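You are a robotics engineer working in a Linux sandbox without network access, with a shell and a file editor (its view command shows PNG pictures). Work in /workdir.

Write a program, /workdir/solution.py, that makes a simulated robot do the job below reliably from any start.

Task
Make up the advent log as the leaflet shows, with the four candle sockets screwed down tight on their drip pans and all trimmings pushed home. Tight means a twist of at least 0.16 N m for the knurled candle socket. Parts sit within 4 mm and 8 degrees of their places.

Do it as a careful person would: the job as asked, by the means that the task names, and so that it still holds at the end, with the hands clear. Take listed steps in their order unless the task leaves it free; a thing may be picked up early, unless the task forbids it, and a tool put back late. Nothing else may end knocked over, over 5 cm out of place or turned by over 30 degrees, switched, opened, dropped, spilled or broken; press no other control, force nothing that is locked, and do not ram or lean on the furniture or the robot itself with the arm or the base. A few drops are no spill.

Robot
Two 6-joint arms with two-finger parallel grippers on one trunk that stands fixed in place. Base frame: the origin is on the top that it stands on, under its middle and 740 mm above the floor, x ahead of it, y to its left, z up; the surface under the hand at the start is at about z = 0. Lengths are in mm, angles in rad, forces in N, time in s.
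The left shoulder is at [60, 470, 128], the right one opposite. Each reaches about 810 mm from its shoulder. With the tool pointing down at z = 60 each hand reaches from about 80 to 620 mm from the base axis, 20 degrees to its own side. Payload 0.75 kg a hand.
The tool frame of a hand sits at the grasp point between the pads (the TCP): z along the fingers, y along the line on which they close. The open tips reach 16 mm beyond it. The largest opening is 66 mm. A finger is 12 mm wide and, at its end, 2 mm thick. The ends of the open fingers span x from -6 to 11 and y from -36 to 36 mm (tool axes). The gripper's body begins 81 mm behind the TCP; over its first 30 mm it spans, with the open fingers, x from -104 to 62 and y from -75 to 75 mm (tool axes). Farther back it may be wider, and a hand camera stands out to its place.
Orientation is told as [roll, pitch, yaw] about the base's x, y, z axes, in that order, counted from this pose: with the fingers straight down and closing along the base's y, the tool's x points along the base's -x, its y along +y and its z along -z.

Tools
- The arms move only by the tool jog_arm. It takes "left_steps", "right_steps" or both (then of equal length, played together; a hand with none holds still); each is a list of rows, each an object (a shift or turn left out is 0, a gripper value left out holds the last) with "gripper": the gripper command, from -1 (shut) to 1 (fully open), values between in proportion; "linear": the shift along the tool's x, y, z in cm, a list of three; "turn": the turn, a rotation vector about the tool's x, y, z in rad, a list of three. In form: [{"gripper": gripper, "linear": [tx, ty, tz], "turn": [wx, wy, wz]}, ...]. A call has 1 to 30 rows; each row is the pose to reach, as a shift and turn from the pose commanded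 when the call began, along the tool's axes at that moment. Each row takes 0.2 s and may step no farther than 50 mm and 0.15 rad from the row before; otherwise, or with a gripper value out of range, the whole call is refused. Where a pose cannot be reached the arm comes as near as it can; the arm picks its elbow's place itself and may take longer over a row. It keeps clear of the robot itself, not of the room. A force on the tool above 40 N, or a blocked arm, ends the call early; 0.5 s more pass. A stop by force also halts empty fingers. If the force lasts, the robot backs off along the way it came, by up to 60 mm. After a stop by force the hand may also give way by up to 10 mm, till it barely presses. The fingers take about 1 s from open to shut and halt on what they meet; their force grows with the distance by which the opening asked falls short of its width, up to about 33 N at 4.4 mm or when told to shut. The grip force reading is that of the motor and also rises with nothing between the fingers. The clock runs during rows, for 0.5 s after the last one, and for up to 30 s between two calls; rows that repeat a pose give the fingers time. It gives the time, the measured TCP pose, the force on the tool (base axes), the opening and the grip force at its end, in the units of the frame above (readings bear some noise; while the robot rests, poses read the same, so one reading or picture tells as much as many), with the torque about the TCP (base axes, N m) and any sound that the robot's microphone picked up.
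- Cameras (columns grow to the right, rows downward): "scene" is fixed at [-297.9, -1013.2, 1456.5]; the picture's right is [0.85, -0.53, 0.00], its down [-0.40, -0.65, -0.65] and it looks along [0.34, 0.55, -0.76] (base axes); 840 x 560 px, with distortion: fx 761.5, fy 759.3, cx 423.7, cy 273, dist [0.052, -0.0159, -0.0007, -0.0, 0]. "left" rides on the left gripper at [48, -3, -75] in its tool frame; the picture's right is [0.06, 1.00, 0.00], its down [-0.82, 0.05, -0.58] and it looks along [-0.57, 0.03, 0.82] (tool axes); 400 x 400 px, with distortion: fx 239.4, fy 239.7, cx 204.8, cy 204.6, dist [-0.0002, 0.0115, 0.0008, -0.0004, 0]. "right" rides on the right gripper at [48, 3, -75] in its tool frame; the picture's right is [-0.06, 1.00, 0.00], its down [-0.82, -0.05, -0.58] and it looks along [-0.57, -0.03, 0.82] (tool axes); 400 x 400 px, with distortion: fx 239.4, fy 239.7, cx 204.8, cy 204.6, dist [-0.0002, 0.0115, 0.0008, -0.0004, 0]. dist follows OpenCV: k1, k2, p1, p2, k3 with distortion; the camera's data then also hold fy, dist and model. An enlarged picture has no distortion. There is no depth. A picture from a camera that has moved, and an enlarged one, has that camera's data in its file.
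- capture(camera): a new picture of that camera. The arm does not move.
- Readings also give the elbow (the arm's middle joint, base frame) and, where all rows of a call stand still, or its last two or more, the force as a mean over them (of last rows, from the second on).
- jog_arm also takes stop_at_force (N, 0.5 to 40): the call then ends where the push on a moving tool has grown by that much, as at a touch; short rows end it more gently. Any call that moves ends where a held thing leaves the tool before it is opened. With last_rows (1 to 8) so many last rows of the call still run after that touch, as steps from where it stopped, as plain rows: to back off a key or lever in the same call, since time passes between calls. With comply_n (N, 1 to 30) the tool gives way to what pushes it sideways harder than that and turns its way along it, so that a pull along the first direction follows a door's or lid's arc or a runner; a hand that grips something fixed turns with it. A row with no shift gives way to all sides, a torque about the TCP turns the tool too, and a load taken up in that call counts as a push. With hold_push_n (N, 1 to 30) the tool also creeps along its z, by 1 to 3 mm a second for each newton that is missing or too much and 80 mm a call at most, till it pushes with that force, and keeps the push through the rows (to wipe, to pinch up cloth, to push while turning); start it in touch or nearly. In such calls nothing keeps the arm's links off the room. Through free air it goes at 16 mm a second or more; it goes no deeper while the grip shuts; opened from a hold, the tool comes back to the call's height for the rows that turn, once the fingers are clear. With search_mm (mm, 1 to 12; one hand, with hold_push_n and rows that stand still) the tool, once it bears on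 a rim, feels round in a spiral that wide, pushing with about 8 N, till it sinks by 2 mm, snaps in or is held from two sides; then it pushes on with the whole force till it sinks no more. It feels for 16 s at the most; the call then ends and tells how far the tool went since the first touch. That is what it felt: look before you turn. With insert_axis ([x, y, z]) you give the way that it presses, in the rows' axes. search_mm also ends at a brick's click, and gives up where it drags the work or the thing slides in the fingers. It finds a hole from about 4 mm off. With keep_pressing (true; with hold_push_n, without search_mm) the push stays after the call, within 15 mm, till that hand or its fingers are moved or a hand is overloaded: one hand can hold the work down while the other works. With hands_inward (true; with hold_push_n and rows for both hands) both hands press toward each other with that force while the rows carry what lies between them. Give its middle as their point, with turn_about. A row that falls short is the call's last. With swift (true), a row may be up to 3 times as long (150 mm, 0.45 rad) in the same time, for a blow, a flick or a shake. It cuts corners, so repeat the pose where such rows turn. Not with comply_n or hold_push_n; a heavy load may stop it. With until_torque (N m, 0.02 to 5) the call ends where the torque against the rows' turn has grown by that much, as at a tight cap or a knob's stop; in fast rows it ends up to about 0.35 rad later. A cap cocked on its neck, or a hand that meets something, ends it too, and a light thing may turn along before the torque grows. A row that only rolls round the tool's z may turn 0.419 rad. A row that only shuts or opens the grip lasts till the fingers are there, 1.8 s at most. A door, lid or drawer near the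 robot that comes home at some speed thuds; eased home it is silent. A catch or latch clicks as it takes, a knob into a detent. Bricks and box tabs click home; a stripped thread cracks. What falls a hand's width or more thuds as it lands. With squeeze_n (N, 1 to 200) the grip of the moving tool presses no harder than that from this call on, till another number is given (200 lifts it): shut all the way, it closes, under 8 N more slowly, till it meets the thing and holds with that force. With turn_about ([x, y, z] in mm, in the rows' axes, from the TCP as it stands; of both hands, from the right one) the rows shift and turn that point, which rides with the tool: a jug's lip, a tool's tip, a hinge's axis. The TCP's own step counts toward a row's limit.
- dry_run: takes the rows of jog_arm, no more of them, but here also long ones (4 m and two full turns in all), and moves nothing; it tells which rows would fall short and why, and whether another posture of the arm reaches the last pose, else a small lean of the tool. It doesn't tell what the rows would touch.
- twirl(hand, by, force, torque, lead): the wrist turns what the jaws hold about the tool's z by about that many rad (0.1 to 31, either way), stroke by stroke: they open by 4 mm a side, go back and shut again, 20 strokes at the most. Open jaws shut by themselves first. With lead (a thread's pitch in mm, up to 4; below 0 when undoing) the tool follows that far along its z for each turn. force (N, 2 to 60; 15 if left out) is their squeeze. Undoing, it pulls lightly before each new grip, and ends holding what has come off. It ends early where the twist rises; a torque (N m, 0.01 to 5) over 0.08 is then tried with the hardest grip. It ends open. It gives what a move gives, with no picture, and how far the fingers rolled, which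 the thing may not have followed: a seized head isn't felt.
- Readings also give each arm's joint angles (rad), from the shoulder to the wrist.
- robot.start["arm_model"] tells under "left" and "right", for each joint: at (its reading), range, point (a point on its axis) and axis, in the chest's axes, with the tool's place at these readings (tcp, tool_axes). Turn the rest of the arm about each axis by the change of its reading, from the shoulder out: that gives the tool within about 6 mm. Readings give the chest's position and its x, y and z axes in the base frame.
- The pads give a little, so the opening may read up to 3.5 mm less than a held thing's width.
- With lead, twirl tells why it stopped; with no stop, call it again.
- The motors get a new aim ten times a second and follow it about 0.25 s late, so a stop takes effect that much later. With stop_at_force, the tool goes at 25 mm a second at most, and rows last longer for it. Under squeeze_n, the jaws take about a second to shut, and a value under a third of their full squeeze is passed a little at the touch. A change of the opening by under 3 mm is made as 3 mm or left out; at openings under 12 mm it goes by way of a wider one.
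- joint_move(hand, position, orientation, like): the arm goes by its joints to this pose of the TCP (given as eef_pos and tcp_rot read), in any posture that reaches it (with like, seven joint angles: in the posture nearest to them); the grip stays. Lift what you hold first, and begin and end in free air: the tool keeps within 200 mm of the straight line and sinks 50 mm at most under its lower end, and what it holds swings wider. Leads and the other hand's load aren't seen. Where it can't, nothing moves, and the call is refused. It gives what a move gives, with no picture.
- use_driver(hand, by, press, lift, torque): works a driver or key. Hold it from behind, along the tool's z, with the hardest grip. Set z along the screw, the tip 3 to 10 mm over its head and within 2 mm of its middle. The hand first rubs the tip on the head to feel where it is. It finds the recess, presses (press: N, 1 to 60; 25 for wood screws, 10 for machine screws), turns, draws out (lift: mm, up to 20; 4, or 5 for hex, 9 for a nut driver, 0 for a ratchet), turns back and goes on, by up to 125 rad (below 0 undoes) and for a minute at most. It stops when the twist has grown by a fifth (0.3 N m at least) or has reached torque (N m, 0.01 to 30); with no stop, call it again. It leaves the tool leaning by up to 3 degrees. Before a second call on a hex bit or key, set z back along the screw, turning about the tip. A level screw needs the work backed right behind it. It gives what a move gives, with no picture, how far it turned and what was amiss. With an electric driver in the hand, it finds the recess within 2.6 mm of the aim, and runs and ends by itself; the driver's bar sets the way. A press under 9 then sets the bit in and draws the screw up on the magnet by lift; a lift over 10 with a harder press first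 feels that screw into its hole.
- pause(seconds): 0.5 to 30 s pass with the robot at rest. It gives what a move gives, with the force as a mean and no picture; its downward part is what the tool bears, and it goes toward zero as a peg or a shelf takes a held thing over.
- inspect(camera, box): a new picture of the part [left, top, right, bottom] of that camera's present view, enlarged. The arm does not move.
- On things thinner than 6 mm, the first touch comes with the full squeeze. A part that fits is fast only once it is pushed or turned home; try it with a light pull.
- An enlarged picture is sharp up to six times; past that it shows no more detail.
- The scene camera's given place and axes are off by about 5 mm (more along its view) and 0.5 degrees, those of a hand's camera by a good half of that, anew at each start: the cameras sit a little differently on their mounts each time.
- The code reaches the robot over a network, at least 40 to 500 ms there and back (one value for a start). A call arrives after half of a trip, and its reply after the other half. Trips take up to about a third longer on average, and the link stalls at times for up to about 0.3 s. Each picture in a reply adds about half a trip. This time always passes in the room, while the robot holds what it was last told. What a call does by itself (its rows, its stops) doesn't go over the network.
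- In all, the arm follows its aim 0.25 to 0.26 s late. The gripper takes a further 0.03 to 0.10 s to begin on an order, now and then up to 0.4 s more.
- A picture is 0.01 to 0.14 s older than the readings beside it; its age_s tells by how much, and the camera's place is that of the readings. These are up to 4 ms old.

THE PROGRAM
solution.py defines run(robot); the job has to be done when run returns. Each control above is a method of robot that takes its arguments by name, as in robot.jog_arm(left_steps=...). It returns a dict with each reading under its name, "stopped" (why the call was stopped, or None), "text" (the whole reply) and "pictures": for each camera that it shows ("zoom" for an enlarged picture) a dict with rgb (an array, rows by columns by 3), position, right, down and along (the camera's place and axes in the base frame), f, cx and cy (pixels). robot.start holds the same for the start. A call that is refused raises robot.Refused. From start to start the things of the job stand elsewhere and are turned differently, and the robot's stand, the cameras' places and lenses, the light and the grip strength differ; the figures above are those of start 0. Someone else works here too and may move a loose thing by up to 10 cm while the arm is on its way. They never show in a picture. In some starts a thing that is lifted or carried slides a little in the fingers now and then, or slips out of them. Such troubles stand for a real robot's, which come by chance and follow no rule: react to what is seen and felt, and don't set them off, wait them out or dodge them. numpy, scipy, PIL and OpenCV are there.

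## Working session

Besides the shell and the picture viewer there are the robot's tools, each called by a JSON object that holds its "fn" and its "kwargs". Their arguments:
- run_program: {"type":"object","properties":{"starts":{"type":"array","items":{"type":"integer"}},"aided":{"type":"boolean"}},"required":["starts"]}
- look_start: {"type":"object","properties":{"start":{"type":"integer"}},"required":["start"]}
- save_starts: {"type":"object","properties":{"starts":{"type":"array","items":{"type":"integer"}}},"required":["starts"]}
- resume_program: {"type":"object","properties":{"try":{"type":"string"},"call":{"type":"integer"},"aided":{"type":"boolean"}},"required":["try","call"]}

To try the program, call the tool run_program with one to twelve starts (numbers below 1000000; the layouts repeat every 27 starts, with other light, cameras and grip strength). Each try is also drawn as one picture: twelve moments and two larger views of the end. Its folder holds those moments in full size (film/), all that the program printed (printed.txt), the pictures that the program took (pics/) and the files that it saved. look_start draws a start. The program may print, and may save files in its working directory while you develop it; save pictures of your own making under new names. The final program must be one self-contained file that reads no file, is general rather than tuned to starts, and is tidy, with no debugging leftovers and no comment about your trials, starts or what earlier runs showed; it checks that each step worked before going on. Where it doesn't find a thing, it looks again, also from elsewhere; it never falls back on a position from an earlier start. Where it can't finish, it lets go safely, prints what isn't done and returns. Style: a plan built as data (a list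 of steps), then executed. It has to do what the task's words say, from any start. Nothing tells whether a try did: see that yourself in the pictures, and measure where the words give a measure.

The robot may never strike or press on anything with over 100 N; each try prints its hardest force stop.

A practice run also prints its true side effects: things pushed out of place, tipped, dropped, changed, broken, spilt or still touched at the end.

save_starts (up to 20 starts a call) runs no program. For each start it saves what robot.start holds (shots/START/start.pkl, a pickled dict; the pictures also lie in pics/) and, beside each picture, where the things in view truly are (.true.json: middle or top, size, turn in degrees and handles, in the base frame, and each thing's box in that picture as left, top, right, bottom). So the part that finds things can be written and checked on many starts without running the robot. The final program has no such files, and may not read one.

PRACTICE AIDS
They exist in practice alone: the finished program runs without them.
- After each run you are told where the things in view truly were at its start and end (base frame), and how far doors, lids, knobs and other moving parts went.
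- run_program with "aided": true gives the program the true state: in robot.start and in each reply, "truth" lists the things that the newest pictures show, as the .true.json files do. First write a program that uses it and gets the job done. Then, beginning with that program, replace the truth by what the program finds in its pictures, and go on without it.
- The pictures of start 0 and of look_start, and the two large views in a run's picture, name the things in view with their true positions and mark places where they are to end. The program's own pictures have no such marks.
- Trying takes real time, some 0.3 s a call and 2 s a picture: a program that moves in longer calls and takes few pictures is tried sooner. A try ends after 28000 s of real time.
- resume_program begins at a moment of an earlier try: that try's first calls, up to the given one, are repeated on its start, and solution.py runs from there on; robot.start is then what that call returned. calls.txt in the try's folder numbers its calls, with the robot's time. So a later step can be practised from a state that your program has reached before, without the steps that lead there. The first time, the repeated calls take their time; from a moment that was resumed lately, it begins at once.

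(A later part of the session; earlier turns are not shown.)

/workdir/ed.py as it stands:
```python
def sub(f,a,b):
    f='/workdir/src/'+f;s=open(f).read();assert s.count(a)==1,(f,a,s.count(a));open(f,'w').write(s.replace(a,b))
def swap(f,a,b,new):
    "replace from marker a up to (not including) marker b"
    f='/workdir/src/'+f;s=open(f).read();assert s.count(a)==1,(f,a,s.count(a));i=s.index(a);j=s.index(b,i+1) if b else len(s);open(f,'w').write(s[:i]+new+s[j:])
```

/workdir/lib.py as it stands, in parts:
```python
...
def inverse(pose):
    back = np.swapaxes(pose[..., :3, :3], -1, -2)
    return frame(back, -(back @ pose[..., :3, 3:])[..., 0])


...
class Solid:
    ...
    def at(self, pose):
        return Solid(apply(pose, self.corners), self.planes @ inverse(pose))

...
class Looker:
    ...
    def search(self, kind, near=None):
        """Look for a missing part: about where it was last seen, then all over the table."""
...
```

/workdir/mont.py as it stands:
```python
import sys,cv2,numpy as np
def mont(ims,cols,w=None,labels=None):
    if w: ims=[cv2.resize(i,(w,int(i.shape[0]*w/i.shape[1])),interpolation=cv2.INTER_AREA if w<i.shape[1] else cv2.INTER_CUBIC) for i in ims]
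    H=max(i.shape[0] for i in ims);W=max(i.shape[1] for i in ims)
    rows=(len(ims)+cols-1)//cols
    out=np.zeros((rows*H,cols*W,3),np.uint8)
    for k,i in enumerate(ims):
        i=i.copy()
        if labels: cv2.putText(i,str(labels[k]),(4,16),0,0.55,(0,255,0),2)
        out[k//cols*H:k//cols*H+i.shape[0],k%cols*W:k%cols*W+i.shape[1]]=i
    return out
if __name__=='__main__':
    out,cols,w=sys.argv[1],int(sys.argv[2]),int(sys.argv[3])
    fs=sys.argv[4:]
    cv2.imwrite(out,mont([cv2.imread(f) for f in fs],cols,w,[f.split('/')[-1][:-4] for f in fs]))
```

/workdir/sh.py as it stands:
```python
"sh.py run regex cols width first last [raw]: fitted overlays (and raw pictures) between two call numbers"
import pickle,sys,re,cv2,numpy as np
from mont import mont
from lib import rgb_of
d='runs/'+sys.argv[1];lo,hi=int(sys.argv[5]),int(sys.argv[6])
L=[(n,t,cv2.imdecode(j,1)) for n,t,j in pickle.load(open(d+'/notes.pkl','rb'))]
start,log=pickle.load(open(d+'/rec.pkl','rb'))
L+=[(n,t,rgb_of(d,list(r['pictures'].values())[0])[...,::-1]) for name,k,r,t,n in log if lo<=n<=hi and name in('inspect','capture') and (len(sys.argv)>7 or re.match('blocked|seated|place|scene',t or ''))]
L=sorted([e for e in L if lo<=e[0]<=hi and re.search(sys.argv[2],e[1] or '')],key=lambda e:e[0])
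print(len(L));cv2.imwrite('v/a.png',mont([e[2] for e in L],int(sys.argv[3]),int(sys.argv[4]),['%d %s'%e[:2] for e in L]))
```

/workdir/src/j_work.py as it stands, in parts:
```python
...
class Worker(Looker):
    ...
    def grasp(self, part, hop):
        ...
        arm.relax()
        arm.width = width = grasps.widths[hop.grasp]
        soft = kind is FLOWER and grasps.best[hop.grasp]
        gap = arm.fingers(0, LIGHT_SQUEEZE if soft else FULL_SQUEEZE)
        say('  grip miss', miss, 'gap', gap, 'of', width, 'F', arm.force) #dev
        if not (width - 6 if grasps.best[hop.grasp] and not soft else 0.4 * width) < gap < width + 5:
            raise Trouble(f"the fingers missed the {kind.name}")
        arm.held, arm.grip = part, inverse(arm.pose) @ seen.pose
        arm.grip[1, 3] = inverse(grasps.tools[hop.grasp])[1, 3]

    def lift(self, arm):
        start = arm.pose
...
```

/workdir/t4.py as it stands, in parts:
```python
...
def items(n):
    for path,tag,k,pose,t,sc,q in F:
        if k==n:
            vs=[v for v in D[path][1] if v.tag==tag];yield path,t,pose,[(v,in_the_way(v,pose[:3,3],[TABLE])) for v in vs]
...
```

{"fn": "run_program", "kwargs": {"starts": [108,109,110,112,113,114,115,117,118], "aided": true}}

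```text
start 108: the program ran to its end; ended at 3164 s after 1912 calls; force stops 0; side effects: none; picture: runs/030_start108/film.png
truly, at the start (base frame, mm): brass drip pan middle [262.0, 289.0, 24.0], turned -90.0 degrees; red advent candle middle [262.0, 413.0, 56.0], turned -90.0 degrees; brass drip pan middle [436.0, 289.0, 24.0], turned 145.0 degrees; red advent candle middle [330.0, 413.0, 56.0], turned -90.0 degrees; brass drip pan middle [190.0, 285.0, 6.0], turned 167.0 degrees; red advent candle middle [398.0, 413.0, 56.0], turned -90.0 degrees; brass drip pan middle [550.0, 419.0, 6.0], turned 27.0 degrees; red advent candle middle [466.0, 413.0, 56.0], turned -90.0 degrees; mini fir tree middle [520.0, -250.0, 14.0], turned -26.0 degrees; mini fir tree middle [700.0, -202.0, 14.0], turned 65.0 degrees; gold star pick middle [581.0, -388.0, 7.0], turned -132.0 degrees; pine cone pick middle [330.0, -275.0, 40.0], turned -90.0 degrees; pine cone pick middle [398.0, -355.0, 40.0], turned -90.0 degrees; pink bauble pick middle [244.0, -7.0, 11.0], turned -9.0 degrees; pink bauble pick middle [419.0, -219.0, 11.0], turned -104.0 degrees; poinsettia pick middle [205.0, -366.0, 25.0], turned -99.0 degrees
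truly, at the end (base frame, mm): brass drip pan middle [383.0, -39.0, 42.0], turned 67.0 degrees; red advent candle middle [383.0, 161.0, 104.0], turned -124.0 degrees; brass drip pan middle [384.0, -140.0, 42.0], turned 77.0 degrees; red advent candle middle [383.0, -39.0, 104.0], turned 24.0 degrees; brass drip pan middle [383.0, 60.0, 42.0], turned 143.0 degrees; red advent candle middle [383.0, -139.0, 104.0], turned 79.0 degrees; brass drip pan middle [383.0, 161.0, 42.0], turned -7.0 degrees; red advent candle middle [383.0, 61.0, 104.0], turned -134.0 degrees; mini fir tree middle [427.0, 111.0, 66.0], turned 47.0 degrees; mini fir tree middle [427.0, -89.0, 66.0], turned 142.0 degrees; gold star pick middle [427.0, 11.0, 64.0], turned 92.0 degrees; pine cone pick middle [326.0, 111.0, 52.0], turned 127.0 degrees; pine cone pick middle [326.0, -90.0, 52.0], turned -49.0 degrees; pink bauble pick middle [326.0, -168.0, 47.0], turned -48.0 degrees; pink bauble pick middle [326.0, 188.0, 47.0], turned -135.0 degrees; poinsettia pick middle [327.0, 11.0, 43.0], turned -135.0 degrees
lay the drip pans over the studs 434s ok
screw the sockets down tight 1357s ok
push the trimmings home 2818s ok
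stand the candles in the sockets 3154s ok
calls 1912 troubles 4
real 3514 s, cpu 162, 361 MB

start 109: the program ran to its end; ended at 2410 s after 1512 calls; force stops 0; side effects: none; picture: runs/030_start109/film.png
truly, at the start (base frame, mm): brass drip pan middle [262.0, 289.0, 24.0], turned -90.0 degrees; red advent candle middle [262.0, 413.0, 56.0], turned -90.0 degrees; brass drip pan middle [234.0, 482.0, 6.0], turned -118.0 degrees; red advent candle middle [330.0, 413.0, 56.0], turned -90.0 degrees; brass drip pan middle [185.0, 365.0, 6.0], turned 176.0 degrees; red advent candle middle [398.0, 413.0, 56.0], turned -90.0 degrees; brass drip pan middle [428.0, 289.0, 24.0], turned 18.0 degrees; red advent candle middle [466.0, 413.0, 56.0], turned -90.0 degrees; mini fir tree middle [466.0, -355.0, 54.0], turned -90.0 degrees; mini fir tree middle [398.0, -275.0, 54.0], turned -90.0 degrees; gold star pick middle [466.0, -275.0, 52.0], turned -90.0 degrees; pine cone pick middle [240.0, -60.0, 34.0], turned 88.0 degrees; pine cone pick middle [398.0, -355.0, 40.0], turned -90.0 degrees; pink bauble pick middle [244.0, -127.0, 11.0], turned -51.0 degrees; pink bauble pick middle [671.0, -304.0, 11.0], turned 19.0 degrees; poinsettia pick middle [593.0, -301.0, 25.0], turned -179.0 degrees
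truly, at the end (base frame, mm): brass drip pan middle [383.0, -39.0, 42.0], turned 67.0 degrees; red advent candle middle [383.0, 161.0, 104.0], turned -126.0 degrees; brass drip pan middle [384.0, 161.0, 42.0], turned 177.0 degrees; red advent candle middle [384.0, -39.0, 104.0], turned 68.0 degrees; brass drip pan middle [383.0, 61.0, 42.0], turned 85.0 degrees; red advent candle middle [384.0, -139.0, 104.0], turned 107.0 degrees; brass drip pan middle [384.0, -139.0, 42.0], turned -50.0 degrees; red advent candle middle [384.0, 60.0, 104.0], turned -135.0 degrees; mini fir tree middle [428.0, -89.0, 66.0], turned -58.0 degrees; mini fir tree middle [428.0, 111.0, 66.0], turned -31.0 degrees; gold star pick middle [427.0, 11.0, 64.0], turned 89.0 degrees; pine cone pick middle [327.0, 110.0, 52.0], turned 160.0 degrees; pine cone pick middle [327.0, -90.0, 52.0], turned -50.0 degrees; pink bauble pick middle [327.0, 188.0, 47.0], turned -149.0 degrees; pink bauble pick middle [327.0, -167.0, 47.0], turned 106.0 degrees; poinsettia pick middle [327.0, 10.0, 43.0], turned -127.0 degrees
lay the drip pans over the studs 448s ok
screw the sockets down tight 1247s ok
push the trimmings home 2092s ok
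stand the candles in the sockets 2401s ok
calls 1512 troubles 0
real 2816 s, cpu 138, 346 MB

start 110: the program ran to its end; ended at 2662 s after 1669 calls; force stops 0; side effects: none; picture: runs/030_start110/film.png
truly, at the start (base frame, mm): brass drip pan middle [262.0, 289.0, 24.0], turned -90.0 degrees; red advent candle middle [262.0, 413.0, 56.0], turned -90.0 degrees; brass drip pan middle [240.0, 98.0, 6.0], turned 128.0 degrees; red advent candle middle [330.0, 413.0, 56.0], turned -90.0 degrees; brass drip pan middle [552.0, 298.0, 6.0], turned 148.0 degrees; red advent candle middle [398.0, 413.0, 56.0], turned -90.0 degrees; brass drip pan middle [227.0, 199.0, 6.0], turned 65.0 degrees; red advent candle middle [466.0, 413.0, 56.0], turned -90.0 degrees; mini fir tree middle [456.0, -353.0, 54.0], turned -89.0 degrees; mini fir tree middle [387.0, -274.0, 54.0], turned -89.0 degrees; gold star pick middle [486.0, -192.0, 7.0], turned -29.0 degrees; pine cone pick middle [319.0, -275.0, 40.0], turned -89.0 degrees; pine cone pick middle [388.0, -354.0, 40.0], turned -89.0 degrees; pink bauble pick middle [202.0, -302.0, 11.0], turned -160.0 degrees; pink bauble pick middle [320.0, -355.0, 35.0], turned -89.0 degrees; poinsettia pick middle [591.0, -334.0, 25.0], turned 48.0 degrees
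truly, at the end (base frame, mm): brass drip pan middle [387.0, 63.0, 42.0], turned -101.0 degrees; red advent candle middle [386.0, 164.0, 104.0], turned -124.0 degrees; brass drip pan middle [388.0, -138.0, 42.0], turned 105.0 degrees; red advent candle middle [388.0, -37.0, 104.0], turned 69.0 degrees; brass drip pan middle [386.0, 162.0, 42.0], turned 122.0 degrees; red advent candle middle [388.0, -136.0, 104.0], turned 143.0 degrees; brass drip pan middle [387.0, -37.0, 42.0], turned -103.0 degrees; red advent candle middle [387.0, 63.0, 104.0], turned -133.0 degrees; mini fir tree middle [432.0, -87.0, 66.0], turned -57.0 degrees; mini fir tree middle [430.0, 114.0, 66.0], turned 121.0 degrees; gold star pick middle [431.0, 13.0, 64.0], turned -88.0 degrees; pine cone pick middle [329.0, 113.0, 52.0], turned 168.0 degrees; pine cone pick middle [331.0, -87.0, 52.0], turned -49.0 degrees; pink bauble pick middle [329.0, 191.0, 47.0], turned -143.0 degrees; pink bauble pick middle [331.0, -166.0, 47.0], turned -67.0 degrees; poinsettia pick middle [330.0, 12.0, 43.0], turned 97.0 degrees
lay the drip pans over the studs 391s ok
screw the sockets down tight 1342s ok
push the trimmings home 2306s ok
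stand the candles in the sockets 2652s ok
calls 1669 troubles 1
real 3122 s, cpu 148, 381 MB

start 112: the program ran to its end; ended at 2436 s after 1543 calls; force stops 0; side effects: none; picture: runs/030_start112/film.png
truly, at the start (base frame, mm): brass drip pan middle [253.0, 336.0, 24.0], turned -84.0 degrees; red advent candle middle [241.0, 459.0, 56.0], turned -84.0 degrees; brass drip pan middle [227.0, 141.0, 6.0], turned -180.0 degrees; red advent candle middle [309.0, 466.0, 56.0], turned -84.0 degrees; brass drip pan middle [388.0, 349.0, 24.0], turned -84.0 degrees; red advent candle middle [376.0, 472.0, 56.0], turned -84.0 degrees; brass drip pan middle [456.0, 356.0, 24.0], turned -84.0 degrees; red advent candle middle [444.0, 479.0, 56.0], turned -84.0 degrees; mini fir tree middle [466.0, -305.0, 54.0], turned -90.0 degrees; mini fir tree middle [441.0, -158.0, 14.0], turned 97.0 degrees; gold star pick middle [466.0, -225.0, 52.0], turned -90.0 degrees; pine cone pick middle [631.0, -264.0, 34.0], turned -6.0 degrees; pine cone pick middle [540.0, -240.0, 34.0], turned 88.0 degrees; pink bauble pick middle [198.0, -25.0, 11.0], turned -51.0 degrees; pink bauble pick middle [90.0, -297.0, 11.0], turned -177.0 degrees; poinsettia pick middle [262.0, -305.0, 31.0], turned -90.0 degrees
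truly, at the end (base frame, mm): brass drip pan middle [386.0, 211.0, 42.0], turned -85.0 degrees; red advent candle middle [386.0, 211.0, 104.0], turned -119.0 degrees; brass drip pan middle [383.0, -89.0, 42.0], turned -45.0 degrees; red advent candle middle [383.0, -89.0, 104.0], turned 21.0 degrees; brass drip pan middle [385.0, 11.0, 42.0], turned -119.0 degrees; red advent candle middle [384.0, 11.0, 104.0], turned -140.0 degrees; brass drip pan middle [384.0, 110.0, 42.0], turned -120.0 degrees; red advent candle middle [385.0, 111.0, 104.0], turned -129.0 degrees; mini fir tree middle [429.0, 160.0, 66.0], turned -19.0 degrees; gold star pick middle [428.0, 60.0, 64.0], turned 90.0 degrees; pine cone pick middle [329.0, 161.0, 52.0], turned 89.0 degrees; pink bauble pick middle [329.0, 239.0, 47.0], turned -67.0 degrees; pink bauble pick middle [326.0, -117.0, 47.0], turned -53.0 degrees; poinsettia pick middle [327.0, 61.0, 43.0], turned -93.0 degrees; knurled candle socket middle [385.0, 111.0, 55.0], turned 135.0 degrees; knurled candle socket middle [384.0, 11.0, 55.0], turned -26.0 degrees
lay the drip pans over the studs 388s ok
screw the sockets down tight 1185s ok
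push the trimmings home 2133s ok
stand the candles in the sockets 2426s ok
calls 1543 troubles 1
real 2769 s, cpu 138, 347 MB

start 113: the program ran to its end; ended at 2930 s after 1839 calls; force stops 0; side effects: none; picture: runs/030_start113/film.png
truly, at the start (base frame, mm): brass drip pan middle [262.0, 289.0, 24.0], turned -90.0 degrees; red advent candle middle [262.0, 413.0, 56.0], turned -90.0 degrees; brass drip pan middle [253.0, 43.0, 6.0], turned 180.0 degrees; red advent candle middle [330.0, 413.0, 56.0], turned -90.0 degrees; brass drip pan middle [212.0, 209.0, 6.0], turned 64.0 degrees; red advent candle middle [398.0, 413.0, 56.0], turned -90.0 degrees; brass drip pan middle [374.0, 272.0, 24.0], turned 79.0 degrees; red advent candle middle [466.0, 413.0, 56.0], turned -90.0 degrees; mini fir tree middle [490.0, -126.0, 14.0], turned -168.0 degrees; mini fir tree middle [385.0, -211.0, 14.0], turned 65.0 degrees; gold star pick middle [521.0, -241.0, 7.0], turned -158.0 degrees; pine cone pick middle [636.0, -296.0, 34.0], turned -24.0 degrees; pine cone pick middle [398.0, -355.0, 40.0], turned -90.0 degrees; pink bauble pick middle [195.0, -101.0, 11.0], turned 150.0 degrees; pink bauble pick middle [330.0, -355.0, 35.0], turned -90.0 degrees; poinsettia pick middle [197.0, -322.0, 25.0], turned 77.0 degrees
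truly, at the end (base frame, mm): brass drip pan middle [383.0, 160.0, 42.0], turned -90.0 degrees; red advent candle middle [383.0, 160.0, 104.0], turned -124.0 degrees; brass drip pan middle [382.0, -140.0, 41.0], turned -172.0 degrees; red advent candle middle [383.0, -40.0, 104.0], turned 24.0 degrees; brass drip pan middle [383.0, 60.0, 42.0], turned 64.0 degrees; red advent candle middle [382.0, -141.0, 104.0], turned 98.0 degrees; brass drip pan middle [383.0, -40.0, 42.0], turned -117.0 degrees; red advent candle middle [383.0, 60.0, 104.0], turned -135.0 degrees; mini fir tree middle [426.0, -91.0, 66.0], turned 66.0 degrees; mini fir tree middle [427.0, 110.0, 66.0], turned 56.0 degrees; gold star pick middle [427.0, 10.0, 64.0], turned 91.0 degrees; pine cone pick middle [325.0, -90.0, 52.0], turned 11.0 degrees; pine cone pick middle [326.0, 110.0, 52.0], turned -146.0 degrees; pink bauble pick middle [326.0, 188.0, 47.0], turned -135.0 degrees; pink bauble pick middle [325.0, -169.0, 47.0], turned -67.0 degrees; poinsettia pick middle [325.0, 9.0, 43.0], turned 99.0 degrees
lay the drip pans over the studs 392s ok
screw the sockets down tight 1275s ok
push the trimmings home 2596s ok
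stand the candles in the sockets 2920s ok
calls 1839 troubles 1
real 3430 s, cpu 161, 386 MB

start 114: the program ran to its end; ended at 3139 s after 1807 calls; force stops 0; side effects: none; picture: runs/030_start114/film.png
truly, at the start (base frame, mm): brass drip pan middle [262.0, 289.0, 24.0], turned -90.0 degrees; red advent candle middle [262.0, 413.0, 56.0], turned -90.0 degrees; brass drip pan middle [555.0, 275.0, 6.0], turned 117.0 degrees; red advent candle middle [330.0, 413.0, 56.0], turned -90.0 degrees; brass drip pan middle [420.0, 319.0, 24.0], turned 178.0 degrees; red advent candle middle [398.0, 413.0, 56.0], turned -90.0 degrees; brass drip pan middle [218.0, 147.0, 6.0], turned -157.0 degrees; red advent candle middle [466.0, 413.0, 56.0], turned -90.0 degrees; mini fir tree middle [552.0, -350.0, 14.0], turned -118.0 degrees; mini fir tree middle [495.0, -150.0, 14.0], turned 21.0 degrees; gold star pick middle [609.0, -263.0, 7.0], turned -79.0 degrees; pine cone pick middle [88.0, -323.0, 34.0], turned 29.0 degrees; pine cone pick middle [398.0, -355.0, 40.0], turned -90.0 degrees; pink bauble pick middle [226.0, -112.0, 11.0], turned 170.0 degrees; pink bauble pick middle [330.0, -355.0, 35.0], turned -90.0 degrees; poinsettia pick middle [262.0, -355.0, 31.0], turned -90.0 degrees
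truly, at the end (base frame, mm): brass drip pan middle [383.0, -40.0, 42.0], turned 67.0 degrees; red advent candle middle [385.0, 159.0, 104.0], turned -123.0 degrees; brass drip pan middle [385.0, 160.0, 42.0], turned 162.0 degrees; red advent candle middle [384.0, -41.0, 104.0], turned 71.0 degrees; brass drip pan middle [384.0, 60.0, 42.0], turned 122.0 degrees; red advent candle middle [383.0, -141.0, 104.0], turned 112.0 degrees; brass drip pan middle [383.0, -140.0, 42.0], turned -23.0 degrees; red advent candle middle [384.0, 59.0, 104.0], turned -134.0 degrees; mini fir tree middle [427.0, -91.0, 66.0], turned 169.0 degrees; mini fir tree middle [428.0, 109.0, 66.0], turned 131.0 degrees; gold star pick middle [428.0, 9.0, 64.0], turned 90.0 degrees; pine cone pick middle [326.0, -90.0, 52.0], turned 19.0 degrees; pine cone pick middle [328.0, 110.0, 52.0], turned 130.0 degrees; pink bauble pick middle [328.0, 188.0, 47.0], turned -135.0 degrees; pink bauble pick middle [326.0, -168.0, 47.0], turned -67.0 degrees; poinsettia pick middle [327.0, 10.0, 43.0], turned -58.0 degrees
lay the drip pans over the studs 436s ok
screw the sockets down tight 1312s ok
push the trimmings home 2769s ok
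stand the candles in the sockets 3128s ok
calls 1807 troubles 4
real 3497 s, cpu 157, 378 MB

start 115: the program ran to its end; ended at 2632 s after 1635 calls; force stops 1, the hardest at 40 N; side effects: none; picture: runs/030_start115/film.png
truly, at the start (base frame, mm): brass drip pan middle [262.0, 289.0, 24.0], turned -90.0 degrees; red advent candle middle [262.0, 413.0, 56.0], turned -90.0 degrees; brass drip pan middle [187.0, 368.0, 6.0], turned -150.0 degrees; red advent candle middle [330.0, 413.0, 56.0], turned -90.0 degrees; brass drip pan middle [551.0, 398.0, 6.0], turned 57.0 degrees; red advent candle middle [398.0, 413.0, 56.0], turned -90.0 degrees; brass drip pan middle [242.0, 195.0, 6.0], turned 179.0 degrees; red advent candle middle [466.0, 413.0, 56.0], turned -90.0 degrees; mini fir tree middle [590.0, -397.0, 14.0], turned -132.0 degrees; mini fir tree middle [528.0, -169.0, 14.0], turned -162.0 degrees; gold star pick middle [563.0, -292.0, 7.0], turned -18.0 degrees; pine cone pick middle [222.0, 4.0, 34.0], turned -101.0 degrees; pine cone pick middle [398.0, -355.0, 40.0], turned -90.0 degrees; pink bauble pick middle [250.0, -98.0, 11.0], turned 129.0 degrees; pink bauble pick middle [640.0, -259.0, 11.0], turned 96.0 degrees; poinsettia pick middle [207.0, -321.0, 25.0], turned -67.0 degrees
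truly, at the end (base frame, mm): brass drip pan middle [381.0, -39.0, 42.0], turned 91.0 degrees; red advent candle middle [381.0, 161.0, 104.0], turned -122.0 degrees; brass drip pan middle [381.0, 61.0, 42.0], turned 168.0 degrees; red advent candle middle [381.0, -39.0, 104.0], turned 68.0 degrees; brass drip pan middle [380.0, 161.0, 42.0], turned 26.0 degrees; red advent candle middle [382.0, -139.0, 104.0], turned -1.0 degrees; brass drip pan middle [382.0, -139.0, 42.0], turned 155.0 degrees; red advent candle middle [381.0, 61.0, 104.0], turned -133.0 degrees; mini fir tree middle [425.0, -89.0, 66.0], turned -159.0 degrees; mini fir tree middle [425.0, 111.0, 66.0], turned 146.0 degrees; gold star pick middle [425.0, 11.0, 64.0], turned -93.0 degrees; pine cone pick middle [324.0, 111.0, 52.0], turned 67.0 degrees; pink bauble pick middle [324.0, 189.0, 47.0], turned 126.0 degrees; poinsettia pick middle [324.0, 11.0, 43.0], turned -48.0 degrees; knurled candle socket middle [381.0, -39.0, 55.0], turned 0.0 degrees; knurled candle socket middle [382.0, -139.0, 55.0], turned -20.0 degrees
lay the drip pans over the studs 453s ok
screw the sockets down tight 1259s ok
push the trimmings home 2295s ok
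stand the candles in the sockets 2621s ok
calls 1635 troubles 0
real 2997 s, cpu 144, 348 MB

start 117: the program ran to its end; ended at 3552 s after 1801 calls; force stops 1, the hardest at 40 N; side effects: none; picture: runs/030_start117/film.png
truly, at the start (base frame, mm): brass drip pan middle [262.0, 289.0, 24.0], turned -90.0 degrees; red advent candle middle [262.0, 413.0, 56.0], turned -90.0 degrees; brass drip pan middle [364.0, 267.0, 24.0], turned -146.0 degrees; red advent candle middle [330.0, 413.0, 56.0], turned -90.0 degrees; brass drip pan middle [561.0, 347.0, 6.0], turned 14.0 degrees; red advent candle middle [398.0, 413.0, 56.0], turned -90.0 degrees; brass drip pan middle [470.0, 261.0, 24.0], turned 56.0 degrees; red advent candle middle [466.0, 413.0, 56.0], turned -90.0 degrees; mini fir tree middle [478.0, -203.0, 14.0], turned -54.0 degrees; mini fir tree middle [398.0, -275.0, 54.0], turned -90.0 degrees; gold star pick middle [625.0, -338.0, 7.0], turned 41.0 degrees; pine cone pick middle [330.0, -275.0, 40.0], turned -90.0 degrees; pine cone pick middle [604.0, -255.0, 34.0], turned 94.0 degrees; pink bauble pick middle [230.0, -136.0, 11.0], turned -125.0 degrees; pink bauble pick middle [330.0, -355.0, 35.0], turned -90.0 degrees; poinsettia pick middle [212.0, -366.0, 25.0], turned 159.0 degrees
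truly, at the end (base frame, mm): brass drip pan middle [383.0, 61.0, 42.0], turned -100.0 degrees; red advent candle middle [381.0, 161.0, 104.0], turned -123.0 degrees; brass drip pan middle [383.0, -38.0, 42.0], turned 160.0 degrees; red advent candle middle [384.0, -39.0, 104.0], turned 70.0 degrees; brass drip pan middle [381.0, 161.0, 42.0], turned -20.0 degrees; red advent candle middle [385.0, -139.0, 104.0], turned 79.0 degrees; brass drip pan middle [384.0, -139.0, 42.0], turned -13.0 degrees; red advent candle middle [383.0, 61.0, 104.0], turned -133.0 degrees; mini fir tree middle [426.0, 112.0, 66.0], turned 70.0 degrees; mini fir tree middle [428.0, -88.0, 66.0], turned -77.0 degrees; gold star pick middle [427.0, 12.0, 64.0], turned 88.0 degrees; pine cone pick middle [325.0, 110.0, 52.0], turned 124.0 degrees; pine cone pick middle [327.0, -89.0, 52.0], turned -62.0 degrees; pink bauble pick middle [324.0, 189.0, 47.0], turned -124.0 degrees; pink bauble pick middle [328.0, -168.0, 47.0], turned -66.0 degrees; poinsettia pick middle [326.0, 11.0, 43.0], turned -169.0 degrees
lay the drip pans over the studs 606s ok
screw the sockets down tight 1601s ok
push the trimmings home 3151s ok
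stand the candles in the sockets 3539s ok
calls 1801 troubles 1
real 3884 s, cpu 155, 349 MB

start 118: the program ran to its end; ended at 2630 s after 1626 calls; force stops 0; side effects: none; picture: runs/030_start118/film.png
truly, at the start (base frame, mm): brass drip pan middle [260.0, 303.0, 24.0], turned -88.0 degrees; red advent candle middle [257.0, 427.0, 56.0], turned -88.0 degrees; brass drip pan middle [184.0, 45.0, 6.0], turned 154.0 degrees; red advent candle middle [325.0, 429.0, 56.0], turned -88.0 degrees; brass drip pan middle [556.0, 323.0, 6.0], turned 7.0 degrees; red advent candle middle [393.0, 431.0, 56.0], turned -88.0 degrees; brass drip pan middle [550.0, 452.0, 6.0], turned -162.0 degrees; red advent candle middle [461.0, 433.0, 56.0], turned -88.0 degrees; mini fir tree middle [608.0, -309.0, 14.0], turned 111.0 degrees; mini fir tree middle [500.0, -54.0, 14.0], turned 170.0 degrees; gold star pick middle [535.0, -264.0, 7.0], turned -172.0 degrees; pine cone pick middle [367.0, -213.0, 18.0], turned 117.0 degrees; pine cone pick middle [398.0, -355.0, 40.0], turned -90.0 degrees; pink bauble pick middle [235.0, -144.0, 11.0], turned -79.0 degrees; pink bauble pick middle [164.0, -319.0, 11.0], turned 63.0 degrees; poinsettia pick middle [262.0, -355.0, 31.0], turned -90.0 degrees
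truly, at the end (base frame, mm): brass drip pan middle [381.0, -42.0, 42.0], turned 66.0 degrees; red advent candle middle [381.0, 157.0, 104.0], turned -123.0 degrees; brass drip pan middle [380.0, -143.0, 42.0], turned 120.0 degrees; red advent candle middle [381.0, -43.0, 104.0], turned 21.0 degrees; brass drip pan middle [381.0, 57.0, 42.0], turned -48.0 degrees; red advent candle middle [380.0, -143.0, 104.0], turned 102.0 degrees; brass drip pan middle [381.0, 156.0, 42.0], turned 152.0 degrees; red advent candle middle [381.0, 58.0, 104.0], turned -137.0 degrees; mini fir tree middle [425.0, 107.0, 66.0], turned 5.0 degrees; gold star pick middle [425.0, 7.0, 64.0], turned 91.0 degrees; pine cone pick middle [324.0, 107.0, 52.0], turned -118.0 degrees; pine cone pick middle [323.0, -93.0, 52.0], turned -52.0 degrees; pink bauble pick middle [324.0, 185.0, 47.0], turned -89.0 degrees; poinsettia pick middle [323.0, 8.0, 43.0], turned -53.0 degrees; knurled candle socket middle [381.0, 157.0, 55.0], turned 160.0 degrees; knurled candle socket middle [380.0, -143.0, 55.0], turned -25.0 degrees
lay the drip pans over the studs 397s ok
screw the sockets down tight 1255s ok
push the trimmings home 2299s ok
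stand the candles in the sockets 2620s ok
calls 1626 troubles 1
real 3056 s, cpu 150, 555 MB
```

```bash
cd /workdir; for s in 108 109 110 112 113 114 115 117 118; do echo "== $s"; grep -E 'TROUBLE|LOG MOVED|NO HOP|new stance|UNSEEN|RECOVER|press stopped|hop stroke' runs/030_start$s/log.txt | cut -c1-190; done; ls runs/030_start112/film; python3 - <<'E'
import cv2,glob,numpy as np
im=cv2.imread('/workdir/runs/030_start112/film.png');print(im.shape)
for f in sorted(glob.glob('/workdir/runs/030_start112/film/*.png'))[-3:]: print(f,cv2.imread(f).shape)
E
```

```text
== 108
438 706s  TROUBLE the right arm stopped in row 8 (right hand): the held thing left the tool; the commanded pose is now the measured one
930 1573s   new stance None
930 1573s  TROUBLE the tree sits too askew in the fingers
1169 1953s   new stance [ 1.1  0.5  1.8 -1.4  0.9 -1.1]
1341 2272s  TROUBLE the tree finds no way in
1522 2550s  TROUBLE the poinsettia is not where it was
== 109
== 110
544 885s  TROUBLE the socket is not where it was
== 112
1102 1774s   new stance None
1102 1774s  TROUBLE the pine cone sits too askew in the fingers
== 113
627 1037s  TROUBLE the left arm stopped (left hand): the held thing left the tool; the commanded pose is now the measured one
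781 1283s  hop stroke right [-60.    0.   -0.3]
== 114
870 1556s  hop stroke right [-36.9 -15.4  -0.2]
1072 1940s   press stopped None | 
1075 1945s  TROUBLE the left arm cannot reach there
1099 1979s   press stopped None | 
1102 1984s  TROUBLE the left arm cannot reach there
1127 2021s   press stopped None | 
1130 2026s  TROUBLE the right arm cannot reach there
1155 2064s   press stopped None | 
1158 2070s  TROUBLE the right arm cannot reach there
1503 2648s   new stance [ 1.   0.7  1.1 -0.1  1.6 -0.1]
== 115
1460 2363s   press stopped stopped in row 4 (left hand): the force on the tool passed its limit at 40 N (the readings are from after the stop); the commanded pose is now the measured one | s
== 117
1297 2575s  TROUBLE the pine cone finds no way in
1632 3238s   press stopped stopped in row 4 (left hand): the force on the tool passed its limit at 40 N (the readings are from after the stop); the commanded pose is now the measured one | s
== 118
751 1276s  TROUBLE the right arm stopped in row 4 (right hand): the held thing left the tool; the commanded pose is now the measured one
768 1298s  hop stroke right [-180.    -0.5   -0.9]
00_0s.png
01_53s.png
02_137s.png
03_217s.png
04_337s.png
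05_535s.png
06_824s.png
07_1025s.png
08_1268s.png
09_1562s.png
10_2025s.png
11_2436s.png
(1000, 1280, 3)
/workdir/runs/030_start112/film/09_1562s.png (400, 640, 3)
/workdir/runs/030_start112/film/10_2025s.png (400, 640, 3)
/workdir/runs/030_start112/film/11_2436s.png (400, 640, 3)
```

View /workdir/runs/030_start112/film.png

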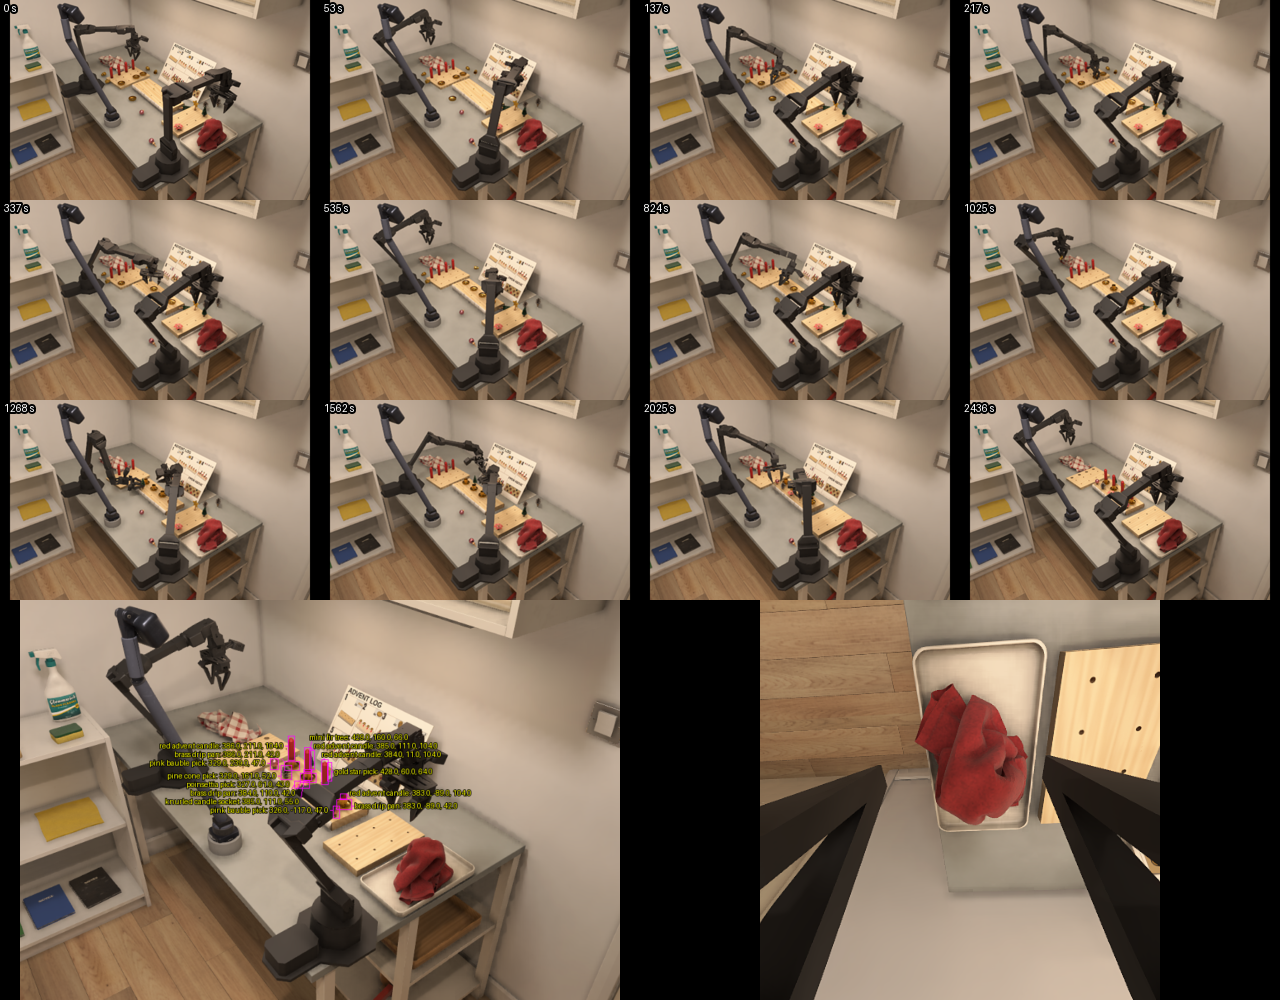

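```bash
cd /workdir; sed -n '/^10[3-9][0-9] /p;/^11[0-9][0-9] /p;/^12[0-2][0-9] /p' runs/030_start114/log.txt | grep -vE ' reg | over |find_log|REFUSED|  pre |lifted' | tr -s ' ' | cut -c1-165 | head -70
```

```text
1030 1863s observe star [431.8 11.7 103.7] t14 q0.42 foot change [ 1.7 17.6 2.4] axis change 14.2 at [ 4.1 14.9 1.3]
1041 1886s observe star [432.2 13.5 109.9] t15 q0.51 foot change [-0.1 -0.3 -0.5] axis change 0.6 at [ 3.9 17.6 7.7]
1044 1895s probe [ 1.2 0.1 -3.3] F [ 1.5 -1.3 2.4] gap 9.2
1045 1897s deeper [ 1.1 -0.6 -8.7] F [0.8 0.2 4.3] gap 9.2
1055 1913s observe star [430.7 11.7 97.8] t1 q0.39 foot change [ 0.7 -0.9 0.8] axis change 0.6 at [ 2.3 -1.7 -6.7]
1055 1913s sits [-3.2 0.2 -2.1] 23.8
1064 1928s sight star [429.4 13.3 86.5] t0 q0.39 -> star [430.8 11.8 86.4] t0 q0.35
1064 1928s hop left pitch -22 w 10 cost 0.2+0.2 [429.4 13.3 18.5] 0.0 final
1072 1940s grip miss [-0.3 1. -0.7] gap 9.2 of 10.0 F [ 1.8 -1.2 0.3]
1072 1940s press stopped None | 
1075 1945s TROUBLE the left arm cannot reach there
1091 1968s sight star [429.4 13.3 86.5] t0 q0.35 -> star [430.8 12. 85.5] t0 q0.53
1091 1968s hop left pitch 15 w 10 cost 0.2+0.2 [429.4 13.3 18.5] 0.0 final
1099 1979s grip miss [-0.2 0.5 1.6] gap 9.4 of 10.0 F [ 7.3 -7. 2.9]
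1099 1979s press stopped None | 
1102 1984s TROUBLE the left arm cannot reach there
1118 2005s sight star [429.4 13.3 86.5] t0 q0.53 -> star [430.5 12.1 85.8] t0 q0.44
1118 2005s hop right pitch 22 w 10 cost 0.3+0.2 [429.4 13.3 18.5] 0.0 final
1127 2021s grip miss [-0.8 -0.9 -1.7] gap 9.4 of 10.0 F [-1.9 -3.7 0.2]
1127 2021s press stopped None | 
1130 2026s TROUBLE the right arm cannot reach there
1146 2050s sight star [429.4 13.3 86.5] t0 q0.44 -> star [430.6 11.9 85.6] t0 q0.53
1146 2050s hop right pitch -22 w 10 cost 0.2+0.2 [429.4 13.3 18.5] 0.0 final
1155 2064s grip miss [-0.3 0.6 -0.7] gap 9.2 of 10.0 F [-4. -2.5 -0.4]
1155 2064s press stopped None | 
1158 2070s TROUBLE the right arm cannot reach there
1174 2091s sight star [429.4 13.3 86.5] t0 q0.53 -> star [430.6 11.5 85.5] t0 q0.45
1174 2091s hop left pitch 30 w 10 cost 0.3+0.3 [429.4 13.3 18.5] 0.0 final
1182 2102s grip miss [-0.3 2.1 -1.7] gap 9.2 of 10.0 F [-0.1 0.7 0.1]
1183 2104s press 8 [ 0.5 -0.5 0.3] F [-3.6 2.2 6.2] gap 9.2 
1184 2105s press 15.0 [-0.1 -0.2 0.4] F [-2.5 0.8 12.7] gap 9.4 
1185 2107s press 22.0 [-1.3 1.2 -0.2] F [ 6.9 -5.7 22.4] gap 9.4 
1193 2118s sight star [429.4 13.3 86.5] t0 q0.45 -> star [430.5 12.2 86. ] t0 q0.55
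1193 2118s home? [ 1.2 -1.1 -0.4] tilt 0.0
1193 2118s JOB tree 50 -100
1198 2127s sight tree [ 548.8 -342.8 11.5] t104 q0.44 -> tree [ 552.8 -333.5 13.6] t105 q0.47
1198 2127s hop right pitch -82 w 32 cost 0.2+0.4 [329.6 -87. 25.1] 0.0 
1206 2141s grip miss [ 0.3 0.7 -0.2] gap 30.9 of 32.0 F [-0.4 -1.8 0.4]
1219 2165s observe tree [330.4 -82.5 102.9] t1 q0.36 foot change [ 1.7 2. -1.7] axis change 0.4 at [ 1.3 4.7 12.8]
1222 2173s probe [ 0.1 0. -4.8] F [-0.7 -3.8 5. ] gap 30.9
1223 2174s deeper [ 0.1 -0.1 -10.1] F [-2.4 -3.1 3.5] gap 30.9
1228 2183s observe tree [329.6 -86.8 80.2] t2 q0.35 foot change [ 0.6 -0.8 -0.1] axis change 1.4 at [ 1. -0.9 -9.9]
```

```bash
cd /workdir; cat > x1.py <<'E'
from ed import *
sub('j_work.py',"""        arm.grip[1, 3] = inverse(grasps.tools[hop.grasp])[1, 3]
""","""        arm.grip[1, 3] = inverse(grasps.tools[hop.grasp])[1, 3]
        part.pose = arm.pose @ arm.grip
""")
E
python3 - < x1.py; for a in "030_start108 930" "030_start112 1102" "029_start53 774" "029_start71 819"; do set -- $a; awk -v n=$2 '$1>n-30 && $1<=n' runs/$1/log.txt | grep -E 'sight|hop|grip|observe' | tr -s ' ' | cut -c1-150 | tail -4; echo; done; for a in "030_start108 1341" "030_start117 1297"; do set -- $a; awk -v n=$2 '$1>n-150 && $1<=n' runs/$1/log.txt | grep -E ' hop|grip|observe|deeper' | tr -s ' ' | cut -c1-150 | tail -11; echo; done
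```

```text
910 1540s sight tree [ 521.1 -243.2 16. ] t105 q0.40 -> tree [ 521.2 -243.3 13.5] t104 q0.44
910 1540s hop right pitch -82 w 15 cost 1.1+1.2 [327.8 109.9 24.8] 0.0 
919 1552s grip miss [0.7 0.1 2.4] gap 13.5 of 14.8 F [-6.3 -4.4 0.7]
930 1573s observe tree [332.2 109. 102.8] t2 q0.40 foot change [ 3.1 -1.4 0.4] axis change 1.3 at [ 3.1 -1.6 13. ]

1084 1750s sight pine cone [ 534.5 -241.8 40. ] t32 q0.27 -> pine cone [ 529.9 -242.2 48.9] t0 q0.31
1084 1750s hop right pitch 30 w 35 cost 0.2+0.6 [321.6 159.4 17.8] 0.0 final
1092 1760s grip miss [ 0.4 -0.1 0.5] gap 35.3 of 35.0 F [-5.2 -1.9 0.6]
1102 1774s observe pine cone [322.7 156.2 86.6] t7 q0.22 foot change [ 1.1 4. -4.2] axis change 6.9 at [0.3 2.1 5.2]

754 1293s sight tree [ 465.8 -216. 12.1] t104 q0.43 -> tree [ 465.8 -215.8 13.2] t103 q0.45
754 1293s hop right pitch -82 w 15 cost 2.2+1.1 [331.2 9.2 24.9] 0.0 
762 1304s grip miss [-0. -0.2 0.4] gap 13.6 of 14.8 F [-1.1 -0.3 0.3]
774 1326s observe tree [332.3 9.9 104.3] t2 q0.40 foot change [-0.5 -0.5 1.3] axis change 1.9 at [-1.1 0.4 14.4]

798 1386s sight tree [ 459.9 -214. 19.6] t104 q0.39 -> tree [ 459.3 -214. 14. ] t105 q0.46
798 1386s hop right pitch -82 w 15 cost 1.0+1.2 [324.6 110.9 24.8] 0.0 
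807 1400s grip miss [ 0.5 -0.3 1. ] gap 13.6 of 14.8 F [4. 2.3 0.3]
819 1422s observe tree [331.4 110.5 106.9] t8 q0.43 foot change [-0.1 -0.4 2. ] axis change 8.0 at [-1. -1. 17.8]

1217 2048s observe tree [431.2 -91.2 91.8] t1 q0.38 foot change [-0.6 0.2 0. ] axis change 1.3 at [ 2.2 -0.8 1.1]
1225 2058s observe tree [430.6 -91.4 102.2] t1 q0.39 foot change [-0.1 -0.8 -0.1] axis change 0.2 at [ 1.3 -0.8 11.6]
1262 2131s observe tree [429.6 -91.1 91.8] t2 q0.41 foot change [-1.5 0.7 0.7] axis change 1.9 at [ 0.1 -0.3 1.2]
1270 2141s observe tree [430.2 -90.3 102.8] t1 q0.38 foot change [ 0.7 -0.9 -0.9] axis change 1.1 at [ 0.8 0.1 12.2]
1302 2203s observe tree [430.9 -90. 90.7] t2 q0.39 foot change [-0.4 0.2 0.9] axis change 1.8 at [1.3 0.6 0.1]
1310 2213s observe tree [429.8 -89.1 101.2] t1 q0.40 foot change [-0.6 0.1 -0.3] axis change 0.7 at [ 0.6 1.6 10.5]
1340 2269s observe tree [430.4 -89.7 91.7] t2 q0.38 foot change [-0.2 1.6 0.9] axis change 1.8 at [1.3 1.7 1.1]

1182 2328s observe pine cone [325.5 112.1 94.3] t1 q0.26 foot change [ 2.5 0. -1.5] axis change 0.9 at [ 3.2 -0.5 12.5]
1185 2335s deeper [ 0.1 -0.2 -8.2] F [2.8 4. 4.3] gap 35.5
1191 2345s observe pine cone [323.4 118.3 77.8] t9 q0.22 foot change [-0.8 0.4 4.9] axis change 8.6 at [-1.2 -0.2 -3.4]
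1196 2354s observe pine cone [320.9 110.5 87.7] t4 q0.28 foot change [ 1.3 2.8 -4.5] axis change 13.0 at [-0.5 1.6 6. ]
1205 2369s observe pine cone [324.2 110.1 91.4] t1 q0.15 foot change [ 0.3 -1.4 -0.4] axis change 1.1 at [ 1.7 -2.5 9.6]
1238 2445s observe pine cone [325.4 110.5 82.1] t9 q0.28 foot change [-4.4 -4.9 1.1] axis change 9.6 at [-2.1 -6.7 0.9]
1246 2460s observe pine cone [325.1 109.5 91.5] t10 q0.26 foot change [ 0.1 -0.6 0.3] axis change 1.2 at [-2.7 -8.8 10.5]
1280 2540s observe pine cone [324.9 111.2 82.3] t4 q0.26 foot change [-2.8 -2.4 0. ] axis change 4.9 at [-0.6 -2.7 0.6]
1287 2553s observe pine cone [324.6 109.5 90.8] t3 q0.19 foot change [ 0.9 -0.8 0.1] axis change 1.6 at [ 0.6 -4.6 9.1]
1291 2565s deeper [ 0.3 0.5 -9.5] F [1.1 2.2 3.7] gap 35.2
1296 2572s observe pine cone [322.2 118.4 76. ] t11 q0.23 foot change [-2.6 -3. 4.2] axis change 11.4 at [-2.2 -2.2 -4.9]
```

```bash
cd /workdir; cat > y2.py <<'E'
import glob,re,collections,numpy as np
Z=collections.defaultdict(list);rounds=collections.defaultdict(list)
for f in sorted(glob.glob('runs/0[23][09]_start*/log.txt')):
    prev=None;k=0;pe=0
    for l in open(f):
        w=l.split()
        if len(w)<3: continue
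        if w[2]=='hop': k=0;pe=0
        if w[2]=='probe': pe+=1
        if w[2] in('probe','deeper'): prev=w[2]
        if w[2]=='observe' and prev:
            kind=re.search(r'observe ([a-z ]+) \[',l).group(1);at=[float(x) for x in re.findall(r'\[([^]]*)\]',l)[-1].split()]
            Z[kind,prev].append(at[2]);prev=None;k+=1
            if at[2]<{'drip pan':-7,'socket':-3}.get(kind,-5): rounds[kind].append((k,pe))
for k in sorted(Z): print(k,len(Z[k]),dict(sorted(collections.Counter(int(np.round(z)) for z in Z[k]).items())))
for k in rounds: print(k,dict(sorted(collections.Counter(r for r,p in rounds[k]).items())),'pecks',dict(sorted(collections.Counter(p for r,p in rounds[k]).items())))
E
python3 y2.py; python3 sh.py 030_start108 'observe' 6 215 1255 1345
```

```text
('bauble', 'deeper') 36 {-12: 1, -11: 2, -10: 4, -9: 18, -8: 9, -7: 1, -6: 1}
('candle', 'deeper') 72 {-15: 3, -14: 1, -13: 2, -12: 2, -11: 8, -10: 17, -9: 22, -8: 11, -7: 3, -6: 2, -5: 1}
('drip pan', 'deeper') 77 {-12: 1, -11: 7, -10: 25, -9: 20, -8: 20, -7: 3, -6: 1}
('pine cone', 'deeper') 51 {-11: 2, -10: 4, -9: 7, -8: 10, -7: 5, -6: 8, -5: 5, -4: 3, -3: 4, -1: 1, 0: 1, 1: 1}
('pine cone', 'probe') 8 {1: 2, 2: 2, 3: 2, 4: 1, 8: 1}
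('poinsettia', 'deeper') 20 {-15: 2, -14: 1, -13: 2, -12: 1, -11: 4, -10: 4, -9: 1, -8: 2, -7: 1, -3: 1, 2: 1}
('poinsettia', 'probe') 1 {1: 1}
('socket', 'deeper') 79 {-8: 3, -7: 33, -6: 31, -5: 9, -4: 2, -1: 1}
('socket', 'probe') 12 {-22: 1, -11: 1, -10: 2, -9: 1, -6: 1, -5: 1, -4: 2, 1: 1, 2: 2}
('star', 'deeper') 32 {-12: 1, -11: 6, -10: 7, -9: 8, -8: 6, -7: 3, -6: 1}
('star', 'probe') 7 {0: 5, 1: 1, 2: 1}
('tree', 'deeper') 70 {-13: 2, -11: 7, -10: 7, -9: 9, -8: 11, -7: 12, -6: 15, -5: 6, -4: 1}
('tree', 'probe') 9 {-1: 2, 0: 1, 1: 4, 2: 1, 3: 1}
drip pan {1: 74, 3: 1} pecks {1: 69, 2: 3, 3: 2, 4: 1}
socket {1: 76, 2: 7, 3: 3, 4: 1} pecks {1: 69, 2: 11, 3: 3, 4: 2, 9: 1, 14: 1}
pine cone {1: 25, 2: 8, 3: 2, 4: 2} pecks {1: 23, 2: 4, 3: 1, 4: 1, 5: 2, 8: 1, 9: 1, 10: 2, 13: 2}
tree {1: 51, 2: 10, 3: 2, 4: 1} pecks {1: 49, 2: 6, 3: 3, 4: 1, 8: 4, 16: 1}
star {1: 26, 2: 5, 3: 1} pecks {1: 23, 5: 1, 7: 2, 8: 5, 15: 1}
bauble {1: 36} pecks {1: 36}
poinsettia {1: 16, 2: 1, 3: 1} pecks {1: 16, 6: 1, 12: 1}
candle {1: 72} pecks {1: 63, 2: 8, 3: 1}
10
```

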